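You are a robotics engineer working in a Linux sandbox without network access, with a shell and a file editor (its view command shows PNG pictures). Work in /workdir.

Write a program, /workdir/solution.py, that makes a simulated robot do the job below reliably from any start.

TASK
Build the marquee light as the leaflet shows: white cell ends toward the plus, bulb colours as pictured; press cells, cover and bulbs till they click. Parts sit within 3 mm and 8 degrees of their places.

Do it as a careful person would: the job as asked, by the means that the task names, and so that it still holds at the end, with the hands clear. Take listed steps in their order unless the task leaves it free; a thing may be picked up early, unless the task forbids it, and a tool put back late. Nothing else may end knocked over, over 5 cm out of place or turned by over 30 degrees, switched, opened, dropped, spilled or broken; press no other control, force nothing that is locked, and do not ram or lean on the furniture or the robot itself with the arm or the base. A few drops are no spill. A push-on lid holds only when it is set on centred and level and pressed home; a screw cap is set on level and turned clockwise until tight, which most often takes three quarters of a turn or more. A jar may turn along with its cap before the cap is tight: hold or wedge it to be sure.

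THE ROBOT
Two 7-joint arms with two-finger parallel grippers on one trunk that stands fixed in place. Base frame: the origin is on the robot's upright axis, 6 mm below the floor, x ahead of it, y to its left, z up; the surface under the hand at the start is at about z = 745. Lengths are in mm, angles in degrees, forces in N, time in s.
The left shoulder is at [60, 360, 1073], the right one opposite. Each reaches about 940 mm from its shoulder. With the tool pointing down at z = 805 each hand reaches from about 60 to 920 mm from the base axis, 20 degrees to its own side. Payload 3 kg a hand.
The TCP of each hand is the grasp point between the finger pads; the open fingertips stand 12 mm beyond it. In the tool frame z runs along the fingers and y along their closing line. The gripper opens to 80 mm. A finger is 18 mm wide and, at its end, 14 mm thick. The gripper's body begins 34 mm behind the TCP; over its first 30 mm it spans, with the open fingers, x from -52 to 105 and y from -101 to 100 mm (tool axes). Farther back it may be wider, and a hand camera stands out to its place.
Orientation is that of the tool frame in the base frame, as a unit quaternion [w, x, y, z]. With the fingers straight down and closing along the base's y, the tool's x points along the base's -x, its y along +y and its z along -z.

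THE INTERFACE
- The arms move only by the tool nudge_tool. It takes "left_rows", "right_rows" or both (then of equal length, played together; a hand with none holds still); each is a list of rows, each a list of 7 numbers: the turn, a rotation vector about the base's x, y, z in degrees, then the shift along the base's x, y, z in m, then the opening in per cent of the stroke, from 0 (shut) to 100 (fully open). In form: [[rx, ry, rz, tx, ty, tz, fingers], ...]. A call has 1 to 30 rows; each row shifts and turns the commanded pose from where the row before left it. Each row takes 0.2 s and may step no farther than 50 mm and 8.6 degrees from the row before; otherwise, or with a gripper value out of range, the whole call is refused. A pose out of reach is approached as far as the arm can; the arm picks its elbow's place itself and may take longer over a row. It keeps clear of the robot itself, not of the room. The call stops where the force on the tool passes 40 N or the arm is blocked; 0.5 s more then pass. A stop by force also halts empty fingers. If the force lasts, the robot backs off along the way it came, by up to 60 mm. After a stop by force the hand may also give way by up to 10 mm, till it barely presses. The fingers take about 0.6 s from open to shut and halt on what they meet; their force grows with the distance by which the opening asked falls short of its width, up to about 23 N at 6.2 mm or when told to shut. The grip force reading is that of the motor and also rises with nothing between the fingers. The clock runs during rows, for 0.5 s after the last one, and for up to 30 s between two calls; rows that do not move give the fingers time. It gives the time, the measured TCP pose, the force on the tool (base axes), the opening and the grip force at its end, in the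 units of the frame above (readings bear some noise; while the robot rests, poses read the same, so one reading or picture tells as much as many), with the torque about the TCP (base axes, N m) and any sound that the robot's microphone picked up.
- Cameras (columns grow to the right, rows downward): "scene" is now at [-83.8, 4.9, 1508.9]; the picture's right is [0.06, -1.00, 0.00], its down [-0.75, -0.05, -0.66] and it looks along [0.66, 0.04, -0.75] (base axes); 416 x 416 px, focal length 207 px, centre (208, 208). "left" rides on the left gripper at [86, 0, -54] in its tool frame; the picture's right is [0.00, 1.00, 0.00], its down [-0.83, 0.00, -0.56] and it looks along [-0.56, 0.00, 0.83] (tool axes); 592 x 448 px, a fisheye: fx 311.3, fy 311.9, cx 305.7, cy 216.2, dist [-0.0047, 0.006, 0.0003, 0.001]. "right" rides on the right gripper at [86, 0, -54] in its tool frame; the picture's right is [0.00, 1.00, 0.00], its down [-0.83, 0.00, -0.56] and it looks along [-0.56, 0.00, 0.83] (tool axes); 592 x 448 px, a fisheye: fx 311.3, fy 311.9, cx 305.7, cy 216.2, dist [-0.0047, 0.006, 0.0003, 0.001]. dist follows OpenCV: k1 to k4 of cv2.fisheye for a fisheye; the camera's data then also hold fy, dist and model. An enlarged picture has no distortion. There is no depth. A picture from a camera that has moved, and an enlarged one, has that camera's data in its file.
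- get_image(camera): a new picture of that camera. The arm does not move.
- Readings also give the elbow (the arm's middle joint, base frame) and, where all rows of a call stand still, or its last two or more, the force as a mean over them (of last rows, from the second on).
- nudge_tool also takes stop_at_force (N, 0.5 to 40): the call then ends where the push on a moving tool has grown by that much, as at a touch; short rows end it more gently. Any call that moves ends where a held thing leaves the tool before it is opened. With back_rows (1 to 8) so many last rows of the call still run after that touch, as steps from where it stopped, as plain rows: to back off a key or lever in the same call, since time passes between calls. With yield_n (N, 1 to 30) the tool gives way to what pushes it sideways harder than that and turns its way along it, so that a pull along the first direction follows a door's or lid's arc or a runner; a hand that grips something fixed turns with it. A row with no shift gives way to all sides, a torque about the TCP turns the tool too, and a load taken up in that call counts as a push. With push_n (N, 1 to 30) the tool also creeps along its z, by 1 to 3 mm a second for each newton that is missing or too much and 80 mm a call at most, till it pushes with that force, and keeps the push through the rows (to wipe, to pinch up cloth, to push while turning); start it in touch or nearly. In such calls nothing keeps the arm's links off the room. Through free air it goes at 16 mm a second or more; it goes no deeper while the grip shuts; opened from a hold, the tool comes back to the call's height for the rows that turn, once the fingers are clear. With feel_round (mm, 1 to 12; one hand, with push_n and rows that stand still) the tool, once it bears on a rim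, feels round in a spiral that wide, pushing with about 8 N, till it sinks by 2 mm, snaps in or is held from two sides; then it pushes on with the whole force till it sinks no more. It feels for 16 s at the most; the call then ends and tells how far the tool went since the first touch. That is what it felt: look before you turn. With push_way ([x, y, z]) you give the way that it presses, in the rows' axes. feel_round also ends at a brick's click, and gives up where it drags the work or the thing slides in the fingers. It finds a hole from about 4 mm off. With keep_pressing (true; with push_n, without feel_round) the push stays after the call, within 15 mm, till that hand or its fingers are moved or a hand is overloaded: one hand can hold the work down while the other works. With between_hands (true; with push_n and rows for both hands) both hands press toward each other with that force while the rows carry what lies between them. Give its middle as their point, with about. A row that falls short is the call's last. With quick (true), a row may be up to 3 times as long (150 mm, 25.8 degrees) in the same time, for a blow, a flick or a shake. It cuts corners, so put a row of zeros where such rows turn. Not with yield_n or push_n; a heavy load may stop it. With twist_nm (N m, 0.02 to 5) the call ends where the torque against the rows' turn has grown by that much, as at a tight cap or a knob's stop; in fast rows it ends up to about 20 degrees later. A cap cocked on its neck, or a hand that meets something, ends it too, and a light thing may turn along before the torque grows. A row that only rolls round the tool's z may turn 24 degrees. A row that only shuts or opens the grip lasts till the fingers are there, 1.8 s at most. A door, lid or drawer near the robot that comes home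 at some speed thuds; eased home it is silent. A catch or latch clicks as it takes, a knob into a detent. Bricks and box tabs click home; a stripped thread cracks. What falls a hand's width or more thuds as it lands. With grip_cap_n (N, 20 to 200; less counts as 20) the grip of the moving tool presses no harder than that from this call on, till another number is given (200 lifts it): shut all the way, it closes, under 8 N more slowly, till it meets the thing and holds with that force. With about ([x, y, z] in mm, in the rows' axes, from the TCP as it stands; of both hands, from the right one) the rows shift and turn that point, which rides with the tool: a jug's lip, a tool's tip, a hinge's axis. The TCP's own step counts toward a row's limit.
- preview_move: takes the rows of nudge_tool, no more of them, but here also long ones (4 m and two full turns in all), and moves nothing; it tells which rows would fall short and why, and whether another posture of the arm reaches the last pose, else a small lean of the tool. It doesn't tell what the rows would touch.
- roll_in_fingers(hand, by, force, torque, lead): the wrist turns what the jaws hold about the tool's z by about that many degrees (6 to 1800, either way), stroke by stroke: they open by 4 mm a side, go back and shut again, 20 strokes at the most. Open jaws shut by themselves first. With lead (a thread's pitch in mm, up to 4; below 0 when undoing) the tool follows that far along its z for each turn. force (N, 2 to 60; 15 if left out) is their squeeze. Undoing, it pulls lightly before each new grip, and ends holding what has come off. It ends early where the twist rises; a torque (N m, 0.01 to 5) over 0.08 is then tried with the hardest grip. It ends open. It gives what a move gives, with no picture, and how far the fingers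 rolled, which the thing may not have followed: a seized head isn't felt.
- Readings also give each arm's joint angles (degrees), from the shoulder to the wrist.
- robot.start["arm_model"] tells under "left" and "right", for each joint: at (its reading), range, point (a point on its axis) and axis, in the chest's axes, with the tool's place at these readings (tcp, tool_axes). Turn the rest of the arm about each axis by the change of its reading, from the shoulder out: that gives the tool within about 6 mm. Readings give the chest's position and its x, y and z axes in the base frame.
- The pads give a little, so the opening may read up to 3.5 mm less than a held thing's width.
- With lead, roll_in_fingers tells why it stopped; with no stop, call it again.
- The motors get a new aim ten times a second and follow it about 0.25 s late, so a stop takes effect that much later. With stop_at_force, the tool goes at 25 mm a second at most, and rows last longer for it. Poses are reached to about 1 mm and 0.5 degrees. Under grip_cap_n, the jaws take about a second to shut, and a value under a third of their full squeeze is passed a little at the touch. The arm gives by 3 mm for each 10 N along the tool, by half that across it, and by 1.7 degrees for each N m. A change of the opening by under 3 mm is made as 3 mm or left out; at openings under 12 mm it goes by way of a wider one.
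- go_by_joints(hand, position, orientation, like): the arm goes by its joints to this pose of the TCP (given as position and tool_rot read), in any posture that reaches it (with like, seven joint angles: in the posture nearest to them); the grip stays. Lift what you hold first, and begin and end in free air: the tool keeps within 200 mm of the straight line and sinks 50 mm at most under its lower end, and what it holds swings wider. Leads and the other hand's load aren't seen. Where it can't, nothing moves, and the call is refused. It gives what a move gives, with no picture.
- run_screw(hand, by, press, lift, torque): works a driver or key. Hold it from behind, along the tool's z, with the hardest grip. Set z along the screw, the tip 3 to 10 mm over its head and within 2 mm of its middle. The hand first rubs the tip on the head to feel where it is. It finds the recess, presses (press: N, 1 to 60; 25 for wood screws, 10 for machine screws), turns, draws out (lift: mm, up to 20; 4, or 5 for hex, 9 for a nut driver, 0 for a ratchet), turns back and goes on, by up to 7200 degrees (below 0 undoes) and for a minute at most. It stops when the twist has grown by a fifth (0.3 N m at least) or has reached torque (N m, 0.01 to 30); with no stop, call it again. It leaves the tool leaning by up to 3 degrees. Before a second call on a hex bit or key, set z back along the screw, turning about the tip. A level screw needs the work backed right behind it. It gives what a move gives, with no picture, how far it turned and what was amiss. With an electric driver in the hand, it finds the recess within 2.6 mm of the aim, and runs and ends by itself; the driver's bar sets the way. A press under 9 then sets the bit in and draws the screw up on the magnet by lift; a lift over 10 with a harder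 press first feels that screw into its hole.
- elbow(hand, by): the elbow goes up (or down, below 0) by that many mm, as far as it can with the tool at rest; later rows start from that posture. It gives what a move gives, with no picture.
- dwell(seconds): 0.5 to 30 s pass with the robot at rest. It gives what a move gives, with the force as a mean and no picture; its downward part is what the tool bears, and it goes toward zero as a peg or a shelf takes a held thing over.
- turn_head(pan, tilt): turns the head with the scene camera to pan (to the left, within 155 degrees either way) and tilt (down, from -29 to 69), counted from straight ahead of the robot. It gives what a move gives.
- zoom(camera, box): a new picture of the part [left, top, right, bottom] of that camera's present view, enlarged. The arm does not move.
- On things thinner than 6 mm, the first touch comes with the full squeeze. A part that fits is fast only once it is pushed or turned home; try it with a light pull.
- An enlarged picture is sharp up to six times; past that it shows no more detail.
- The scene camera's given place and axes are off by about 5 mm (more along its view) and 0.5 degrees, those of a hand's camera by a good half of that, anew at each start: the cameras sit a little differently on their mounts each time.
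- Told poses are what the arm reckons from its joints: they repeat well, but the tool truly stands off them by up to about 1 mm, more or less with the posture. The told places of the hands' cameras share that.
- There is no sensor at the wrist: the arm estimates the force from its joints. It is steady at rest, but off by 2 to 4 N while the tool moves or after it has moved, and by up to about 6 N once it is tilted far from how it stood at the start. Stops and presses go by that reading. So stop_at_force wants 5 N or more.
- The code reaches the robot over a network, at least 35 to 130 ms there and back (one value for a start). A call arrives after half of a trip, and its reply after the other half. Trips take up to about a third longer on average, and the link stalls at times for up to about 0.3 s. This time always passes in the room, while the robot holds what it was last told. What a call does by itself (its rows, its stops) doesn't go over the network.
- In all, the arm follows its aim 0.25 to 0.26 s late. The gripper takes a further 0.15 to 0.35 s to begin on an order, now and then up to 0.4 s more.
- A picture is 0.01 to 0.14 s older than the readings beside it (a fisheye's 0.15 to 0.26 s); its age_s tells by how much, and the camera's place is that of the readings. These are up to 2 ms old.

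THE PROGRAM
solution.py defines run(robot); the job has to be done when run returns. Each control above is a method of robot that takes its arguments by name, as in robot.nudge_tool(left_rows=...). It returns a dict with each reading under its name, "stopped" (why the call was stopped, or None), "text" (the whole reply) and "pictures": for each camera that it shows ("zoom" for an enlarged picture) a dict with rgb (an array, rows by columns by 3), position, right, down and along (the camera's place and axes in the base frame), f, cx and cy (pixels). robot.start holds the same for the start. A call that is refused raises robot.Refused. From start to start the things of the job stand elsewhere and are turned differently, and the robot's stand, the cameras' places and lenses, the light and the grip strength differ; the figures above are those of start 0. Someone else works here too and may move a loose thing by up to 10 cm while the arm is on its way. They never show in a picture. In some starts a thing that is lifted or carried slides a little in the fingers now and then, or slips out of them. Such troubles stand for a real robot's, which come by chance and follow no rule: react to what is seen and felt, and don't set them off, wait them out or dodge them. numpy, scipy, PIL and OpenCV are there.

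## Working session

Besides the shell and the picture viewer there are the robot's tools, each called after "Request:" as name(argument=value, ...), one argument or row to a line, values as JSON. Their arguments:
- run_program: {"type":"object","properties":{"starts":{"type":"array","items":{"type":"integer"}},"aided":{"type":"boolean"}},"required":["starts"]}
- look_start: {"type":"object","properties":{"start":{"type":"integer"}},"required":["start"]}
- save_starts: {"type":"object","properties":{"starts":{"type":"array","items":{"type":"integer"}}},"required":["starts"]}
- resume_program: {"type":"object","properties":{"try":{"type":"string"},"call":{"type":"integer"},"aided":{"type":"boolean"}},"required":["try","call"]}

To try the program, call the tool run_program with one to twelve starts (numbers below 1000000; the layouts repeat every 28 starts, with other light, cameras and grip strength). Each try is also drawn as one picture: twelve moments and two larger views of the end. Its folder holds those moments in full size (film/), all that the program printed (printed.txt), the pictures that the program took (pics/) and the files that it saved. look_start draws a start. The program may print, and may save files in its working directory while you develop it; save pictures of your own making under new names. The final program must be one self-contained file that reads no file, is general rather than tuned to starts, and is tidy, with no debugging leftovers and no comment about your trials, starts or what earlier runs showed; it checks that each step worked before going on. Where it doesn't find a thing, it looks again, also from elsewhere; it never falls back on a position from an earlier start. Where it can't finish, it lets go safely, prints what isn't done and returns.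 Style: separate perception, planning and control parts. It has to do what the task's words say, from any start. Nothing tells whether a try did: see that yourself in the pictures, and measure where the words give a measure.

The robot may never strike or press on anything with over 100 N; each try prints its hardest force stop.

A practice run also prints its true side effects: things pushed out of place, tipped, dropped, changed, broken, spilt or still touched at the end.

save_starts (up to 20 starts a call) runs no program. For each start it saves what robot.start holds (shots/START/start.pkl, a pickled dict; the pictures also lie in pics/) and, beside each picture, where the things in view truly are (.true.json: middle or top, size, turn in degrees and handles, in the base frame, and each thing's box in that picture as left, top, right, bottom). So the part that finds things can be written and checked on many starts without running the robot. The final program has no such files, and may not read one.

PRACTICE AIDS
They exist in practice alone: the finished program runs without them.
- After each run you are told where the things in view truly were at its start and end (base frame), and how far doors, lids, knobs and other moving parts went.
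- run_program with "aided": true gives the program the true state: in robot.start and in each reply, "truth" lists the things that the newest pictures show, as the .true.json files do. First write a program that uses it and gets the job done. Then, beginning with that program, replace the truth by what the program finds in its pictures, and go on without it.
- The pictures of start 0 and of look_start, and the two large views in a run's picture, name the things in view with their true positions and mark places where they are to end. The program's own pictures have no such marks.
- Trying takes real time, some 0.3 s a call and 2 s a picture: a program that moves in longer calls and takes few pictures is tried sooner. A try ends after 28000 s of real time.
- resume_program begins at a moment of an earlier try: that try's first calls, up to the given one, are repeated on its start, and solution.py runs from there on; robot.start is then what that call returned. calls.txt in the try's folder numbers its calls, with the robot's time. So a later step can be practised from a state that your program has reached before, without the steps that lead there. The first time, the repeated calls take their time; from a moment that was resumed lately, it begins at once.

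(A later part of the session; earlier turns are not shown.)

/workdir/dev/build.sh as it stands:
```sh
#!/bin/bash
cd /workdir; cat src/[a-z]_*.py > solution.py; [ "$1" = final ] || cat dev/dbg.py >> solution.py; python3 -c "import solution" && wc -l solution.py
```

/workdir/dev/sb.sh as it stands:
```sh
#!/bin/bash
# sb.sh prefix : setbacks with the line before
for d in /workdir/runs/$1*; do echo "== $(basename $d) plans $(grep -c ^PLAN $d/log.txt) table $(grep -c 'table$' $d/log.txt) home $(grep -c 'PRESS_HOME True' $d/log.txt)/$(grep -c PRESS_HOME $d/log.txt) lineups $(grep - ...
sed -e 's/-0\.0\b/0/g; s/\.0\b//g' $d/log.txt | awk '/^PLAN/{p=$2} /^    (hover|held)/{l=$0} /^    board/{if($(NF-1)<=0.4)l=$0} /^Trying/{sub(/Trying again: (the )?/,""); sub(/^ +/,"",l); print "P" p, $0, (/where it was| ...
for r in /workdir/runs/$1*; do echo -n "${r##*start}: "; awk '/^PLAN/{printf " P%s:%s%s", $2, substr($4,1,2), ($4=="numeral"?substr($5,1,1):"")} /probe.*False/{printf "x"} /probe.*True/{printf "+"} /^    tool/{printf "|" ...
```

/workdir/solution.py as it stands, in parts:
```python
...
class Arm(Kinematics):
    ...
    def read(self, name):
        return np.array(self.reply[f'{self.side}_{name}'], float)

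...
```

View /workdir/v/a.png

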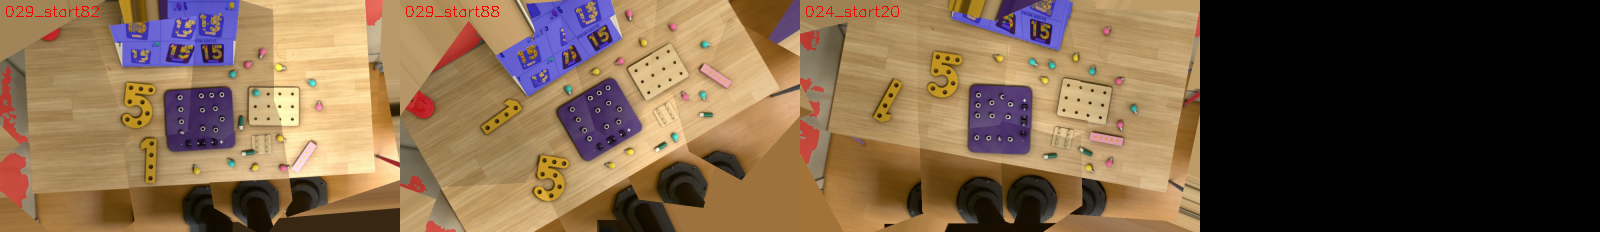

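```bash
cd /workdir/dev; ./build.sh
```

```text
2069 solution.py
```

Request:
run_program(
  starts=[93,94,95,96,97,98,100,101,102,103,104,105],
)

```text
start 93: the program ran to its end; ended at 1531 s after 988 calls; force stops 0; side effects: none; picture: runs/030_start93/film.png
truly, at the start (base frame, mm): marquee board middle [668.0, 156.0, 749.0], turned -91.0 degrees; gold numeral one middle [539.0, 445.0, 740.0], turned -39.0 degrees; gold numeral five middle [726.0, 397.0, 740.0], turned 86.0 degrees; pink globe bulb middle [803.0, -322.0, 744.0], turned 178.0 degrees; yellow globe bulb middle [463.0, 134.0, 744.0], turned -114.0 degrees; teal globe bulb middle [687.0, -13.0, 744.0], turned -47.0 degrees; pink globe bulb middle [822.0, -86.0, 744.0], turned 56.0 degrees; yellow globe bulb middle [505.0, -224.0, 744.0], turned 1.0 degrees; teal globe bulb middle [831.0, 161.0, 744.0], turned 132.0 degrees; pink globe bulb middle [859.0, 81.0, 744.0], turned 73.0 degrees; yellow globe bulb middle [705.0, -337.0, 744.0], turned -35.0 degrees; teal globe bulb middle [493.0, -149.0, 744.0], turned -120.0 degrees; pink globe bulb middle [857.0, 1.0, 744.0], turned -60.0 degrees; yellow globe bulb middle [791.0, -248.0, 744.0], turned 16.0 degrees; teal globe bulb middle [844.0, -162.0, 744.0], turned -44.0 degrees; light cell middle [561.0, -2.0, 741.0], turned -24.0 degrees
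truly, at the end (base frame, mm): marquee board middle [665.0, 156.0, 749.0], turned -91.0 degrees; gold numeral one middle [688.0, 239.0, 756.0], turned -92.0 degrees; gold numeral five middle [686.0, 107.0, 756.0], turned -91.0 degrees; pink globe bulb middle [751.0, 140.0, 770.0], turned 76.0 degrees; yellow globe bulb middle [624.0, 97.0, 770.0], turned -170.0 degrees; teal globe bulb middle [701.0, 93.0, 770.0], turned -144.0 degrees; pink globe bulb middle [661.0, 71.0, 770.0], turned -180.0 degrees; yellow globe bulb middle [710.0, 227.0, 770.0], turned 22.0 degrees; teal globe bulb middle [666.0, 228.0, 770.0], turned -37.0 degrees; pink globe bulb middle [753.0, 226.0, 770.0], turned 47.0 degrees; yellow globe bulb middle [699.0, 140.0, 770.0], turned -174.0 degrees; teal globe bulb middle [632.0, 144.0, 770.0], turned -93.0 degrees; pink globe bulb middle [623.0, 229.0, 770.0], turned -37.0 degrees; yellow globe bulb middle [749.0, 66.0, 770.0], turned -167.0 degrees; teal globe bulb middle [750.0, 103.0, 770.0], turned -123.0 degrees; light cell middle [576.0, 187.0, 758.0], turned -91.0 degrees

start 94: the program ran to its end; ended at 1348 s after 863 calls; force stops 0; side effects: none; picture: runs/030_start94/film.png
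truly, at the start (base frame, mm): marquee board middle [660.0, -3.0, 760.0], turned -104.0 degrees; gold numeral one middle [710.0, 387.0, 751.0], turned 57.0 degrees; gold numeral five middle [789.0, 192.0, 751.0], turned 82.0 degrees; pink globe bulb middle [540.0, -154.0, 755.0], turned 125.0 degrees; yellow globe bulb middle [586.0, -454.0, 755.0], turned -105.0 degrees; teal globe bulb middle [805.0, -267.0, 755.0], turned -154.0 degrees; pink globe bulb middle [495.0, -297.0, 755.0], turned 91.0 degrees; yellow globe bulb middle [430.0, -286.0, 755.0], turned -102.0 degrees; teal globe bulb middle [644.0, -475.0, 755.0], turned -104.0 degrees; pink globe bulb middle [819.0, -37.0, 755.0], turned 137.0 degrees; yellow globe bulb middle [898.0, -337.0, 755.0], turned 35.0 degrees; teal globe bulb middle [799.0, -437.0, 755.0], turned 133.0 degrees; pink globe bulb middle [455.0, -145.0, 755.0], turned 17.0 degrees; yellow globe bulb middle [845.0, -165.0, 755.0], turned 162.0 degrees; teal globe bulb middle [462.0, -393.0, 755.0], turned 17.0 degrees; light cell middle [499.0, 3.0, 752.0], turned -68.0 degrees
truly, at the end (base frame, mm): marquee board middle [656.0, -4.0, 760.0], turned -104.0 degrees; gold numeral one middle [697.0, 72.0, 767.0], turned -104.0 degrees; gold numeral five middle [665.0, -57.0, 767.0], turned -104.0 degrees; pink globe bulb middle [631.0, 77.0, 781.0], turned -69.0 degrees; yellow globe bulb middle [603.0, -51.0, 781.0], turned -74.0 degrees; teal globe bulb middle [673.0, 67.0, 781.0], turned 118.0 degrees; pink globe bulb middle [633.0, -85.0, 781.0], turned 178.0 degrees; yellow globe bulb middle [718.0, -110.0, 781.0], turned -115.0 degrees; teal globe bulb middle [621.0, -8.0, 781.0], turned -102.0 degrees; pink globe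 bulb middle [757.0, 45.0, 781.0], turned -177.0 degrees; yellow globe bulb middle [686.0, -26.0, 781.0], turned 142.0 degrees; teal globe bulb middle [677.0, -73.0, 781.0], turned 167.0 degrees; pink globe bulb middle [736.0, -38.0, 781.0], turned 100.0 degrees; yellow globe bulb middle [716.0, 56.0, 781.0], turned 82.0 degrees; teal globe bulb middle [727.0, -74.0, 781.0], turned -62.0 degrees; light cell middle [562.0, -10.0, 769.0], turned -104.0 degrees

start 95: the program ran to its end; ended at 1522 s after 954 calls; force stops 0; side effects: none; picture: runs/030_start95/film.png
truly, at the start (base frame, mm): marquee board middle [649.0, 127.0, 749.0], turned -92.0 degrees; gold numeral one middle [590.0, 587.0, 740.0], turned 142.0 degrees; gold numeral five middle [733.0, 377.0, 740.0], turned 76.0 degrees; pink globe bulb middle [853.0, -28.0, 743.0], turned -161.0 degrees; yellow globe bulb middle [745.0, -357.0, 743.0], turned 65.0 degrees; teal globe bulb middle [592.0, -59.0, 743.0], turned -154.0 degrees; pink globe bulb middle [670.0, -396.0, 743.0], turned -129.0 degrees; yellow globe bulb middle [845.0, 71.0, 743.0], turned -90.0 degrees; teal globe bulb middle [481.0, -116.0, 743.0], turned -28.0 degrees; pink globe bulb middle [802.0, -65.0, 743.0], turned -31.0 degrees; yellow globe bulb middle [695.0, -58.0, 743.0], turned 13.0 degrees; teal globe bulb middle [656.0, -331.0, 743.0], turned 139.0 degrees; pink globe bulb middle [535.0, -219.0, 743.0], turned 167.0 degrees; yellow globe bulb middle [490.0, -4.0, 743.0], turned -47.0 degrees; teal globe bulb middle [845.0, 136.0, 743.0], turned -46.0 degrees; light cell middle [519.0, -118.0, 741.0], turned 81.0 degrees
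truly, at the end (base frame, mm): marquee board middle [646.0, 126.0, 749.0], turned -93.0 degrees; gold numeral one middle [671.0, 208.0, 756.0], turned -93.0 degrees; gold numeral five middle [665.0, 76.0, 756.0], turned -93.0 degrees; pink globe bulb middle [735.0, 194.0, 769.0], turned 57.0 degrees; yellow globe bulb middle [679.0, 109.0, 769.0], turned -107.0 degrees; teal globe bulb middle [730.0, 71.0, 769.0], turned -125.0 degrees; pink globe bulb middle [640.0, 41.0, 769.0], turned -94.0 degrees; yellow globe bulb middle [603.0, 68.0, 769.0], turned 177.0 degrees; teal globe bulb middle [680.0, 62.0, 769.0], turned -158.0 degrees; pink globe bulb middle [605.0, 199.0, 769.0], turned 162.0 degrees; yellow globe bulb middle [692.0, 196.0, 769.0], turned -38.0 degrees; teal globe bulb middle [612.0, 114.0, 769.0], turned -93.0 degrees; pink globe bulb middle [731.0, 108.0, 769.0], turned -145.0 degrees; yellow globe bulb middle [728.0, 34.0, 769.0], turned -94.0 degrees; teal globe bulb middle [648.0, 198.0, 769.0], turned -15.0 degrees; light cell middle [557.0, 159.0, 757.0], turned -92.0 degrees

start 96: the program ran to its end; ended at 1589 s after 985 calls; force stops 0; side effects: none; picture: runs/030_start96/film.png
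truly, at the start (base frame, mm): marquee board middle [649.0, 108.0, 755.0], turned -91.0 degrees; gold numeral one middle [593.0, 413.0, 746.0], turned -168.0 degrees; gold numeral five middle [757.0, 346.0, 746.0], turned 162.0 degrees; pink globe bulb middle [500.0, -187.0, 749.0], turned 1.0 degrees; yellow globe bulb middle [611.0, -41.0, 749.0], turned 74.0 degrees; teal globe bulb middle [794.0, 15.0, 749.0], turned 115.0 degrees; pink globe bulb middle [472.0, -275.0, 749.0], turned 122.0 degrees; yellow globe bulb middle [931.0, -250.0, 749.0], turned -8.0 degrees; teal globe bulb middle [713.0, -48.0, 749.0], turned -155.0 degrees; pink globe bulb middle [486.0, -29.0, 749.0], turned -63.0 degrees; yellow globe bulb middle [814.0, 108.0, 749.0], turned -39.0 degrees; teal globe bulb middle [808.0, -68.0, 749.0], turned 55.0 degrees; pink globe bulb middle [846.0, -211.0, 749.0], turned -157.0 degrees; yellow globe bulb middle [818.0, -151.0, 749.0], turned -41.0 degrees; teal globe bulb middle [446.0, -125.0, 749.0], turned 52.0 degrees; light cell middle [573.0, -261.0, 747.0], turned 180.0 degrees
truly, at the end (base frame, mm): marquee board middle [648.0, 106.0, 755.0], turned -91.0 degrees; gold numeral one middle [670.0, 188.0, 762.0], turned -92.0 degrees; gold numeral five middle [668.0, 56.0, 762.0], turned -91.0 degrees; pink globe bulb middle [735.0, 176.0, 775.0], turned 42.0 degrees; yellow globe bulb middle [732.0, 16.0, 775.0], turned -44.0 degrees; teal globe bulb middle [733.0, 53.0, 775.0], turned -129.0 degrees; pink globe bulb middle [733.0, 90.0, 775.0], turned -110.0 degrees; yellow globe bulb middle [606.0, 47.0, 775.0], turned -90.0 degrees; teal globe bulb middle [649.0, 178.0, 775.0], turned -20.0 degrees; pink globe bulb middle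 [643.0, 21.0, 775.0], turned -177.0 degrees; yellow globe bulb middle [693.0, 177.0, 775.0], turned -37.0 degrees; teal globe bulb middle [615.0, 94.0, 775.0], turned 178.0 degrees; pink globe bulb middle [606.0, 179.0, 775.0], turned -20.0 degrees; yellow globe bulb middle [681.0, 90.0, 775.0], turned -92.0 degrees; teal globe bulb middle [683.0, 43.0, 775.0], turned 32.0 degrees; light cell middle [557.0, 79.0, 763.0], turned -91.0 degrees

start 97: the program ran to its end; ended at 1703 s after 1041 calls; force stops 1, the hardest at 40 N; side effects: none; picture: runs/030_start97/film.png
truly, at the start (base frame, mm): marquee board middle [654.0, 250.0, 759.0], turned -81.0 degrees; gold numeral one middle [673.0, 674.0, 750.0], turned -44.0 degrees; gold numeral five middle [503.0, 501.0, 750.0], turned 22.0 degrees; pink globe bulb middle [797.0, -181.0, 754.0], turned -103.0 degrees; yellow globe bulb middle [708.0, -262.0, 754.0], turned -112.0 degrees; teal globe bulb middle [649.0, -32.0, 754.0], turned 115.0 degrees; pink globe bulb middle [477.0, 134.0, 754.0], turned -125.0 degrees; yellow globe bulb middle [523.0, -164.0, 754.0], turned 82.0 degrees; teal globe bulb middle [659.0, 99.0, 754.0], turned 140.0 degrees; pink globe bulb middle [513.0, -59.0, 754.0], turned -82.0 degrees; yellow globe bulb middle [470.0, 86.0, 754.0], turned 115.0 degrees; teal globe bulb middle [597.0, -192.0, 754.0], turned 76.0 degrees; pink globe bulb middle [879.0, -39.0, 754.0], turned -28.0 degrees; yellow globe bulb middle [776.0, 105.0, 754.0], turned 156.0 degrees; teal globe bulb middle [828.0, 190.0, 754.0], turned 56.0 degrees; light cell middle [870.0, 69.0, 752.0], turned -73.0 degrees
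truly, at the end (base frame, mm): marquee board middle [652.0, 249.0, 759.0], turned -81.0 degrees; gold numeral one middle [660.0, 334.0, 766.0], turned -81.0 degrees; gold numeral five middle [680.0, 204.0, 766.0], turned -81.0 degrees; pink globe bulb middle [739.0, 248.0, 780.0], turned 32.0 degrees; yellow globe bulb middle [621.0, 184.0, 780.0], turned 166.0 degrees; teal globe bulb middle [698.0, 193.0, 780.0], turned 45.0 degrees; pink globe bulb middle [663.0, 165.0, 780.0], turned -172.0 degrees; yellow globe bulb middle [688.0, 240.0, 780.0], turned -10.0 degrees; teal globe bulb middle [640.0, 320.0, 780.0], turned -5.0 degrees; pink globe bulb middle [598.0, 314.0, 780.0], turned -129.0 degrees; yellow globe bulb middle [751.0, 175.0, 780.0], turned 68.0 degrees; teal globe bulb middle [622.0, 231.0, 780.0], turned 177.0 degrees; pink globe bulb middle [726.0, 333.0, 780.0], turned 38.0 degrees; yellow globe bulb middle [684.0, 327.0, 780.0], turned -4.0 degrees; teal globe bulb middle [745.0, 212.0, 780.0], turned 89.0 degrees; light cell middle [568.0, 207.0, 768.0], turned -81.0 degrees

start 98: the program ran to its end; ended at 1410 s after 852 calls; force stops 0; side effects: none; picture: runs/030_start98/film.png
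truly, at the start (base frame, mm): marquee board middle [430.0, 271.0, 751.0], turned 83.0 degrees; gold numeral one middle [536.0, 744.0, 742.0], turned 34.0 degrees; gold numeral five middle [525.0, 510.0, 742.0], turned -70.0 degrees; pink globe bulb middle [335.0, 77.0, 745.0], turned 59.0 degrees; yellow globe bulb middle [499.0, 87.0, 745.0], turned -138.0 degrees; teal globe bulb middle [728.0, -43.0, 745.0], turned -160.0 degrees; pink globe bulb middle [578.0, -207.0, 745.0], turned 149.0 degrees; yellow globe bulb middle [408.0, -220.0, 745.0], turned -82.0 degrees; teal globe bulb middle [343.0, -177.0, 745.0], turned 0.0 degrees; pink globe bulb middle [538.0, -161.0, 745.0], turned -64.0 degrees; yellow globe bulb middle [666.0, -17.0, 745.0], turned -82.0 degrees; teal globe bulb middle [706.0, -87.0, 745.0], turned -10.0 degrees; pink globe bulb middle [722.0, 102.0, 745.0], turned 31.0 degrees; yellow globe bulb middle [672.0, -184.0, 745.0], turned 142.0 degrees; teal globe bulb middle [284.0, 87.0, 745.0], turned -80.0 degrees; light cell middle [381.0, -34.0, 743.0], turned 174.0 degrees
truly, at the end (base frame, mm): marquee board middle [429.0, 272.0, 751.0], turned 83.0 degrees; gold numeral one middle [398.0, 192.0, 758.0], turned 83.0 degrees; gold numeral five middle [414.0, 323.0, 758.0], turned 83.0 degrees; pink globe bulb middle [464.0, 195.0, 771.0], turned 130.0 degrees; yellow globe bulb middle [476.0, 326.0, 771.0], turned 83.0 degrees; teal globe bulb middle [464.0, 281.0, 771.0], turned 71.0 degrees; pink globe bulb middle [346.0, 296.0, 771.0], turned -170.0 degrees; yellow globe bulb middle [354.0, 370.0, 771.0], turned -150.0 degrees; teal globe bulb middle [400.0, 338.0, 771.0], turned 41.0 degrees; pink globe bulb middle [335.0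, 211.0, 771.0], turned -179.0 degrees; yellow globe bulb middle [378.0, 206.0, 771.0], turned 175.0 degrees; teal globe bulb middle [350.0, 333.0, 771.0], turned -121.0 degrees; pink globe bulb middle [442.0, 356.0, 771.0], turned -14.0 degrees; yellow globe bulb middle [397.0, 291.0, 771.0], turned 164.0 degrees; teal globe bulb middle [422.0, 200.0, 771.0], turned -161.0 degrees; light cell middle [522.0, 290.0, 759.0], turned 83.0 degrees

start 100: the program ran to its end; ended at 1506 s after 925 calls; force stops 0; side effects: none; picture: runs/030_start100/film.png
truly, at the start (base frame, mm): marquee board middle [626.0, 121.0, 755.0], turned -93.0 degrees; gold numeral one middle [574.0, 551.0, 746.0], turned 121.0 degrees; gold numeral five middle [516.0, 367.0, 746.0], turned 81.0 degrees; pink globe bulb middle [684.0, -353.0, 750.0], turned -35.0 degrees; yellow globe bulb middle [812.0, -48.0, 750.0], turned -11.0 degrees; teal globe bulb middle [467.0, -175.0, 750.0], turned -144.0 degrees; pink globe bulb middle [420.0, -96.0, 750.0], turned -162.0 degrees; yellow globe bulb middle [828.0, -277.0, 750.0], turned 12.0 degrees; teal globe bulb middle [786.0, 36.0, 750.0], turned 47.0 degrees; pink globe bulb middle [772.0, -137.0, 750.0], turned -87.0 degrees; yellow globe bulb middle [533.0, -249.0, 750.0], turned 7.0 degrees; teal globe bulb middle [454.0, 166.0, 750.0], turned -55.0 degrees; pink globe bulb middle [762.0, -63.0, 750.0], turned -29.0 degrees; yellow globe bulb middle [463.0, -320.0, 750.0], turned -78.0 degrees; teal globe bulb middle [833.0, 84.0, 750.0], turned -47.0 degrees; light cell middle [446.0, -224.0, 747.0], turned -169.0 degrees
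truly, at the end (base frame, mm): marquee board middle [624.0, 121.0, 755.0], turned -93.0 degrees; gold numeral one middle [649.0, 203.0, 762.0], turned -93.0 degrees; gold numeral five middle [642.0, 71.0, 762.0], turned -93.0 degrees; pink globe bulb middle [617.0, 36.0, 776.0], turned -94.0 degrees; yellow globe bulb middle [670.0, 191.0, 776.0], turned -166.0 degrees; teal globe bulb middle [590.0, 109.0, 776.0], turned 105.0 degrees; pink globe bulb middle [583.0, 195.0, 776.0], turned -26.0 degrees; yellow globe bulb middle [657.0, 104.0, 776.0], turned 142.0 degrees; teal globe bulb middle [707.0, 66.0, 776.0], turned 75.0 degrees; pink globe bulb middle [709.0, 103.0, 776.0], turned -176.0 degrees; yellow globe bulb middle [705.0, 29.0, 776.0], turned 49.0 degrees; teal globe bulb middle [626.0, 193.0, 776.0], turned 172.0 degrees; pink globe bulb middle [713.0, 189.0, 776.0], turned 58.0 degrees; yellow globe bulb middle [581.0, 63.0, 776.0], turned -68.0 degrees; teal globe bulb middle [658.0, 57.0, 776.0], turned 34.0 degrees; light cell middle [533.0, 96.0, 763.0], turned -92.0 degrees

start 101: the program ran to its end; ended at 1371 s after 909 calls; force stops 0; side effects: none; picture: runs/030_start101/film.png
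truly, at the start (base frame, mm): marquee board middle [663.0, 25.0, 752.0], turned -102.0 degrees; gold numeral one middle [623.0, 466.0, 743.0], turned 143.0 degrees; gold numeral five middle [619.0, 279.0, 743.0], turned -97.0 degrees; pink globe bulb middle [407.0, -269.0, 746.0], turned 152.0 degrees; yellow globe bulb middle [446.0, -89.0, 746.0], turned 106.0 degrees; teal globe bulb middle [516.0, -332.0, 746.0], turned -4.0 degrees; pink globe bulb middle [522.0, -254.0, 746.0], turned 165.0 degrees; yellow globe bulb middle [785.0, -172.0, 746.0], turned 176.0 degrees; teal globe bulb middle [831.0, -47.0, 746.0], turned -139.0 degrees; pink globe bulb middle [879.0, -215.0, 746.0], turned 24.0 degrees; yellow globe bulb middle [835.0, -348.0, 746.0], turned -35.0 degrees; teal globe bulb middle [624.0, -408.0, 746.0], turned -67.0 degrees; pink globe bulb middle [493.0, -396.0, 746.0], turned 150.0 degrees; yellow globe bulb middle [655.0, -140.0, 746.0], turned -174.0 degrees; teal globe bulb middle [406.0, -213.0, 746.0], turned -12.0 degrees; light cell middle [432.0, -144.0, 744.0], turned 14.0 degrees
truly, at the end (base frame, mm): marquee board middle [664.0, 25.0, 752.0], turned -101.0 degrees; gold numeral one middle [701.0, 102.0, 759.0], turned -101.0 degrees; gold numeral five middle [676.0, -28.0, 759.0], turned -101.0 degrees; pink globe bulb middle [746.0, -6.0, 773.0], turned -90.0 degrees; yellow globe bulb middle [695.0, 3.0, 773.0], turned 79.0 degrees; teal globe bulb middle [630.0, 18.0, 773.0], turned 11.0 degrees; pink globe bulb middle [763.0, 79.0, 773.0], turned -168.0 degrees; yellow globe bulb middle [732.0, -78.0, 773.0], turned 114.0 degrees; teal globe bulb middle [678.0, 96.0, 773.0], turned 1.0 degrees; pink globe bulb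 middle [635.0, 104.0, 773.0], turned 161.0 degrees; yellow globe bulb middle [613.0, -26.0, 773.0], turned -83.0 degrees; teal globe bulb middle [739.0, -42.0, 773.0], turned -84.0 degrees; pink globe bulb middle [645.0, -58.0, 773.0], turned -103.0 degrees; yellow globe bulb middle [721.0, 87.0, 773.0], turned 132.0 degrees; teal globe bulb middle [689.0, -43.0, 773.0], turned 61.0 degrees; light cell middle [582.0, 71.0, 760.0], turned -101.0 degrees

start 102: the program ran to its end; ended at 1503 s after 1013 calls; force stops 0; side effects: none; picture: runs/030_start102/film.png
truly, at the start (base frame, mm): marquee board middle [738.0, 182.0, 759.0], turned -96.0 degrees; gold numeral one middle [552.0, 578.0, 750.0], turned 103.0 degrees; gold numeral five middle [666.0, 421.0, 750.0], turned -82.0 degrees; pink globe bulb middle [824.0, -136.0, 753.0], turned -170.0 degrees; yellow globe bulb middle [584.0, 239.0, 753.0], turned 3.0 degrees; teal globe bulb middle [524.0, 192.0, 753.0], turned 79.0 degrees; pink globe bulb middle [496.0, -145.0, 753.0], turned -76.0 degrees; yellow globe bulb middle [834.0, -265.0, 753.0], turned -89.0 degrees; teal globe bulb middle [743.0, -224.0, 753.0], turned 123.0 degrees; pink globe bulb middle [517.0, 45.0, 753.0], turned 76.0 degrees; yellow globe bulb middle [846.0, -33.0, 753.0], turned 8.0 degrees; teal globe bulb middle [662.0, -271.0, 753.0], turned -162.0 degrees; pink globe bulb middle [847.0, -79.0, 753.0], turned 122.0 degrees; yellow globe bulb middle [480.0, -24.0, 753.0], turned -85.0 degrees; teal globe bulb middle [571.0, 171.0, 753.0], turned -92.0 degrees; light cell middle [610.0, -291.0, 751.0], turned 63.0 degrees
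truly, at the end (base frame, mm): marquee board middle [735.0, 181.0, 759.0], turned -96.0 degrees; gold numeral one middle [764.0, 262.0, 766.0], turned -96.0 degrees; gold numeral five middle [750.0, 130.0, 766.0], turned -96.0 degrees; pink globe bulb middle [698.0, 258.0, 779.0], turned -29.0 degrees; yellow globe bulb middle [688.0, 126.0, 779.0], turned 148.0 degrees; teal globe bulb middle [741.0, 253.0, 779.0], turned 149.0 degrees; pink globe bulb middle [819.0, 159.0, 779.0], turned 135.0 degrees; yellow globe bulb middle [767.0, 163.0, 779.0], turned -151.0 degrees; teal globe bulb middle [700.0, 172.0, 779.0], turned -130.0 degrees; pink globe bulb middle [827.0, 244.0, 779.0], turned 135.0 degrees; yellow globe bulb middle [785.0, 249.0, 779.0], turned 137.0 degrees; teal globe bulb middle [765.0, 116.0, 779.0], turned -134.0 degrees; pink globe bulb middle [723.0, 97.0, 779.0], turned -146.0 degrees; yellow globe bulb middle [811.0, 85.0, 779.0], turned -152.0 degrees; teal globe bulb middle [815.0, 122.0, 779.0], turned -130.0 degrees; light cell middle [648.0, 219.0, 767.0], turned -96.0 degrees

start 103: the program ran to its end; ended at 1382 s after 882 calls; force stops 0; side effects: none; picture: runs/030_start103/film.png
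truly, at the start (base frame, mm): marquee board middle [655.0, 229.0, 763.0], turned 173.0 degrees; gold numeral one middle [600.0, 701.0, 754.0], turned 91.0 degrees; gold numeral five middle [638.0, 496.0, 754.0], turned 12.0 degrees; pink globe bulb middle [589.0, -213.0, 758.0], turned -8.0 degrees; yellow globe bulb middle [363.0, 202.0, 758.0], turned -178.0 degrees; teal globe bulb middle [350.0, 76.0, 758.0], turned 28.0 degrees; pink globe bulb middle [432.0, -108.0, 758.0], turned -86.0 degrees; yellow globe bulb middle [448.0, 158.0, 758.0], turned 124.0 degrees; teal globe bulb middle [370.0, -43.0, 758.0], turned 65.0 degrees; pink globe bulb middle [659.0, 56.0, 758.0], turned -40.0 degrees; yellow globe bulb middle [604.0, 63.0, 758.0], turned -17.0 degrees; teal globe bulb middle [370.0, -103.0, 758.0], turned 43.0 degrees; pink globe bulb middle [698.0, -145.0, 758.0], turned -50.0 degrees; yellow globe bulb middle [677.0, -13.0, 758.0], turned -137.0 degrees; teal globe bulb middle [775.0, -67.0, 758.0], turned 57.0 degrees; light cell middle [670.0, -245.0, 755.0], turned 6.0 degrees
truly, at the end (base frame, mm): marquee board middle [651.0, 227.0, 763.0], turned 172.0 degrees; gold numeral one middle [730.0, 196.0, 770.0], turned 173.0 degrees; gold numeral five middle [600.0, 212.0, 770.0], turned 172.0 degrees; pink globe bulb middle [728.0, 261.0, 784.0], turned -153.0 degrees; yellow globe bulb middle [631.0, 196.0, 784.0], turned 179.0 degrees; teal globe bulb middle [722.0, 219.0, 784.0], turned -129.0 degrees; pink globe bulb middle [567.0, 241.0, 784.0], turned 174.0 degrees; yellow globe bulb middle [552.0, 154.0, 784.0], turned -164.0 degrees; teal globe bulb middle [584.0, 199.0, 784.0], turned 129.0 degrees; pink globe bulb middle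 [711.0, 133.0, 784.0], turned -163.0 degrees; yellow globe bulb middle [716.0, 175.0, 784.0], turned -146.0 degrees; teal globe bulb middle [642.0, 262.0, 784.0], turned 173.0 degrees; pink globe bulb middle [625.0, 144.0, 784.0], turned 174.0 degrees; yellow globe bulb middle [597.0, 275.0, 784.0], turned 45.0 degrees; teal globe bulb middle [589.0, 149.0, 784.0], turned -163.0 degrees; light cell middle [634.0, 320.0, 771.0], turned 173.0 degrees

start 104: the program ran to its end; ended at 1257 s after 824 calls; force stops 0; side effects: none; picture: runs/030_start104/film.png
truly, at the start (base frame, mm): marquee board middle [517.0, 228.0, 763.0], turned -2.0 degrees; gold numeral one middle [584.0, 638.0, 754.0], turned 61.0 degrees; gold numeral five middle [683.0, 435.0, 754.0], turned -99.0 degrees; pink globe bulb middle [665.0, -223.0, 758.0], turned -94.0 degrees; yellow globe bulb middle [750.0, 233.0, 758.0], turned 91.0 degrees; teal globe bulb middle [705.0, -120.0, 758.0], turned -10.0 degrees; pink globe bulb middle [853.0, -177.0, 758.0], turned -39.0 degrees; yellow globe bulb middle [668.0, 64.0, 758.0], turned 51.0 degrees; teal globe bulb middle [556.0, -276.0, 758.0], turned -121.0 degrees; pink globe bulb middle [360.0, -184.0, 758.0], turned -25.0 degrees; yellow globe bulb middle [335.0, -108.0, 758.0], turned -144.0 degrees; teal globe bulb middle [731.0, 103.0, 758.0], turned -121.0 degrees; pink globe bulb middle [495.0, -224.0, 758.0], turned -162.0 degrees; yellow globe bulb middle [754.0, -58.0, 758.0], turned -16.0 degrees; teal globe bulb middle [725.0, 35.0, 758.0], turned 25.0 degrees; light cell middle [381.0, 40.0, 755.0], turned 96.0 degrees
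truly, at the end (base frame, mm): marquee board middle [516.0, 227.0, 763.0], turned -2.0 degrees; gold numeral one middle [434.0, 252.0, 770.0], turned -2.0 degrees; gold numeral five middle [566.0, 247.0, 770.0], turned -3.0 degrees; pink globe bulb middle [533.0, 313.0, 784.0], turned -128.0 degrees; yellow globe bulb middle [607.0, 310.0, 784.0], turned 9.0 degrees; teal globe bulb middle [528.0, 194.0, 784.0], turned 0.0 degrees; pink globe bulb middle [601.0, 221.0, 784.0], turned 180.0 degrees; yellow globe bulb middle [446.0, 273.0, 784.0], turned 53.0 degrees; teal globe bulb middle [580.0, 262.0, 784.0], turned -73.0 degrees; pink globe bulb middle [447.0, 316.0, 784.0], turned -14.0 degrees; yellow globe bulb middle [574.0, 185.0, 784.0], turned 20.0 degrees; teal globe bulb middle [444.0, 229.0, 784.0], turned 74.0 degrees; pink globe bulb middle [442.0, 186.0, 784.0], turned 178.0 degrees; yellow globe bulb middle [532.0, 261.0, 784.0], turned 0.0 degrees; teal globe bulb middle [570.0, 311.0, 784.0], turned -2.0 degrees; light cell middle [483.0, 139.0, 771.0], turned -2.0 degrees

start 105: the program ran to its end; ended at 1451 s after 922 calls; force stops 0; side effects: none; picture: runs/030_start105/film.png
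truly, at the start (base frame, mm): marquee board middle [631.0, -25.0, 746.0], turned -100.0 degrees; gold numeral one middle [680.0, 420.0, 737.0], turned 15.0 degrees; gold numeral five middle [606.0, 222.0, 737.0], turned -82.0 degrees; pink globe bulb middle [798.0, -139.0, 740.0], turned -27.0 degrees; yellow globe bulb middle [458.0, 1.0, 740.0], turned 125.0 degrees; teal globe bulb middle [699.0, -489.0, 740.0], turned -145.0 degrees; pink globe bulb middle [622.0, -516.0, 741.0], turned -11.0 degrees; yellow globe bulb middle [555.0, -509.0, 740.0], turned -77.0 degrees; teal globe bulb middle [445.0, -167.0, 741.0], turned -119.0 degrees; pink globe bulb middle [522.0, -185.0, 741.0], turned -124.0 degrees; yellow globe bulb middle [770.0, -330.0, 741.0], turned -43.0 degrees; teal globe bulb middle [401.0, -332.0, 741.0], turned -79.0 degrees; pink globe bulb middle [710.0, -377.0, 741.0], turned 62.0 degrees; yellow globe bulb middle [417.0, -379.0, 741.0], turned -19.0 degrees; teal globe bulb middle [726.0, -210.0, 741.0], turned 180.0 degrees; light cell middle [416.0, -84.0, 738.0], turned -68.0 degrees
truly, at the end (base frame, mm): marquee board middle [627.0, -24.0, 746.0], turned -101.0 degrees; gold numeral one middle [663.0, 54.0, 753.0], turned -101.0 degrees; gold numeral five middle [638.0, -76.0, 753.0], turned -101.0 degrees; pink globe bulb middle [597.0, 55.0, 767.0], turned -23.0 degrees; yellow globe bulb middle [695.0, -126.0, 767.0], turned -71.0 degrees; teal globe bulb middle [592.0, -31.0, 767.0], turned 169.0 degrees; pink globe bulb middle [608.0, -107.0, 767.0], turned -72.0 degrees; yellow globe bulb middle [576.0, -75.0, 767.0], turned 152.0 degrees; teal globe bulb middle [702.0, -90.0, 767.0], turned -89.0 degrees; pink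 globe bulb middle [724.0, 31.0, 767.0], turned 146.0 degrees; yellow globe bulb middle [682.0, 39.0, 767.0], turned 141.0 degrees; teal globe bulb middle [651.0, -92.0, 767.0], turned 48.0 degrees; pink globe bulb middle [708.0, -54.0, 767.0], turned 157.0 degrees; yellow globe bulb middle [657.0, -45.0, 767.0], turned 102.0 degrees; teal globe bulb middle [639.0, 47.0, 767.0], turned -52.0 degrees; light cell middle [533.0, -36.0, 754.0], turned -100.0 degrees
```

```bash
cd /workdir; dev/sb.sh 030
```

```text
== 030_start100 plans 22 table 3 home 2/2 lineups 17 missed 2 daring 0
P3    ! 286.4 None  the held thing left the tool; the commanded  [510.6 390.8 814.3] [-0.2 1.3 -0.3] 0
P3 stopped in row 4 (left hand): the held thing left the tool; the commanded pose is now the measured one 
P5    ! 393.1 None  the held thing left the tool; the commanded  [564.2 558.2 820.9] [-0.1 -0.4 -1] 0
P5 stopped in row 1 (left hand): the held thing left the tool; the commanded pose is now the measured one 
All parts are in their places.
END sim 1506 real 1826 cpu 86
== 030_start101 plans 22 table 3 home 1/1 lineups 17 missed 1 daring 0
P4    ! 316 None  the force on the tool changed by as much as  [611.6 469 761.5] [-0.2 0.3 0.4] 51.1
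P4 stopped in row 8 (left hand): the force on the tool changed by as much as was asked; the commanded pose now lies on the row's line, as far along as
P5    ! 353.7 None  the held thing left the tool; the commanded  [675.4 466.7 814] [0.8 0.6 -2.2] 17.8
P5 stopped in row 5 (left hand): the held thing left the tool; the commanded pose is now the measured one 
P5 numeral one slipped out 
All parts are in their places.
END sim 1371 real 1715 cpu 88
== 030_start102 plans 20 table 3 home 6/6 lineups 17 missed 5 daring 0
All parts are in their places.
END sim 1503 real 2004 cpu 79
== 030_start103 plans 19 table 2 home 2/2 lineups 17 missed 5 daring 0
All parts are in their places.
END sim 1382 real 1770 cpu 73
== 030_start104 plans 18 table 1 home 3/3 lineups 17 missed 0 daring 0
All parts are in their places.
END sim 1256 real 1528 cpu 70
== 030_start105 plans 23 table 2 home 5/5 lineups 17 missed 0 daring 0
P0 cell is not where it was hover v18 [0 0 0 0 0 0] 0.00
P15 there is no way to take the yellow bulb 
All parts are in their places.
END sim 1451 real 1867 cpu 85
== 030_start93 plans 23 table 4 home 4/4 lineups 17 missed 0 daring 0
P3    ! 269.9 None  the force on the tool changed by as much as  [719.3 422.4 758.1] [-0.6 2 0.4] 52.6
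P3 stopped in row 8 (left hand): the force on the tool changed by as much as was asked; the commanded pose now lies on the row's line, as far along as
P4 numeral five has shifted in the fingers held v43 [1.4 -1.6 1.8] [-3 -1.4 0.4] 0.46 w 37
All parts are in their places.
END sim 1531 real 1990 cpu 86
== 030_start94 plans 21 table 4 home 2/2 lineups 17 missed 0 daring 0
All parts are in their places.
END sim 1348 real 1771 cpu 82
== 030_start95 plans 21 table 4 home 3/3 lineups 17 missed 6 daring 0
All parts are in their places.
END sim 1522 real 1929 cpu 80
== 030_start96 plans 25 table 6 home 3/3 lineups 17 missed 0 daring 0
P1 fingers missed the cell 
All parts are in their places.
END sim 1589 real 1943 cpu 100
== 030_start97 plans 26 table 8 home 6/6 lineups 17 missed 0 daring 0
P1    ! 171.8 None  the force on the tool passed its limit at 40 [568.5 207.1 773.7] [-0.4 1.5 1.7] 22.2
P5    ! 385.6 None  the held thing left the tool; the commanded  [589.2 440.3 848.8] [-0.2 0.9 0.9] 0
P5 stopped in row 6 (left hand): the held thing left the tool; the commanded pose is now the measured one 
All parts are in their places.
END sim 1703 real 2110 cpu 101
== 030_start98 plans 21 table 3 home 0/0 lineups 17 missed 0 daring 0
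P0 fingers missed the cell 
All parts are in their places.
END sim 1410 real 1637 cpu 75
100: P4:nuf|xx+ 101: P18:te|x+ 102: P4:nuf|xx+ P8:pi|xxx+ 103: P15:te|xxxxx+ 104: 105: 93: 94: 95: P13:ye|xxxxxx+ 96: 97: 98: 
```

```bash
cd /workdir && cat dev/build.sh && dev/build.sh final && wc -l solution.py && awk 'length>120' solution.py | wc -l && python -c "import ast;ast.parse(open('solution.py').read())" && grep -n -i -E "dbg|debug|pickle|open\(|truth|imwrite|\.save|start [0-9]|trial|TODO|earlier run" solution.py; python -m pyflakes solution.py 2>&1 | head
```

```text
#!/bin/bash
cd /workdir; cat src/[a-z]_*.py > solution.py; [ "$1" = final ] || cat dev/dbg.py >> solution.py; python3 -c "import solution" && wc -l solution.py
2011 solution.py
2011 solution.py
0
python3.13: No module named pyflakes
```

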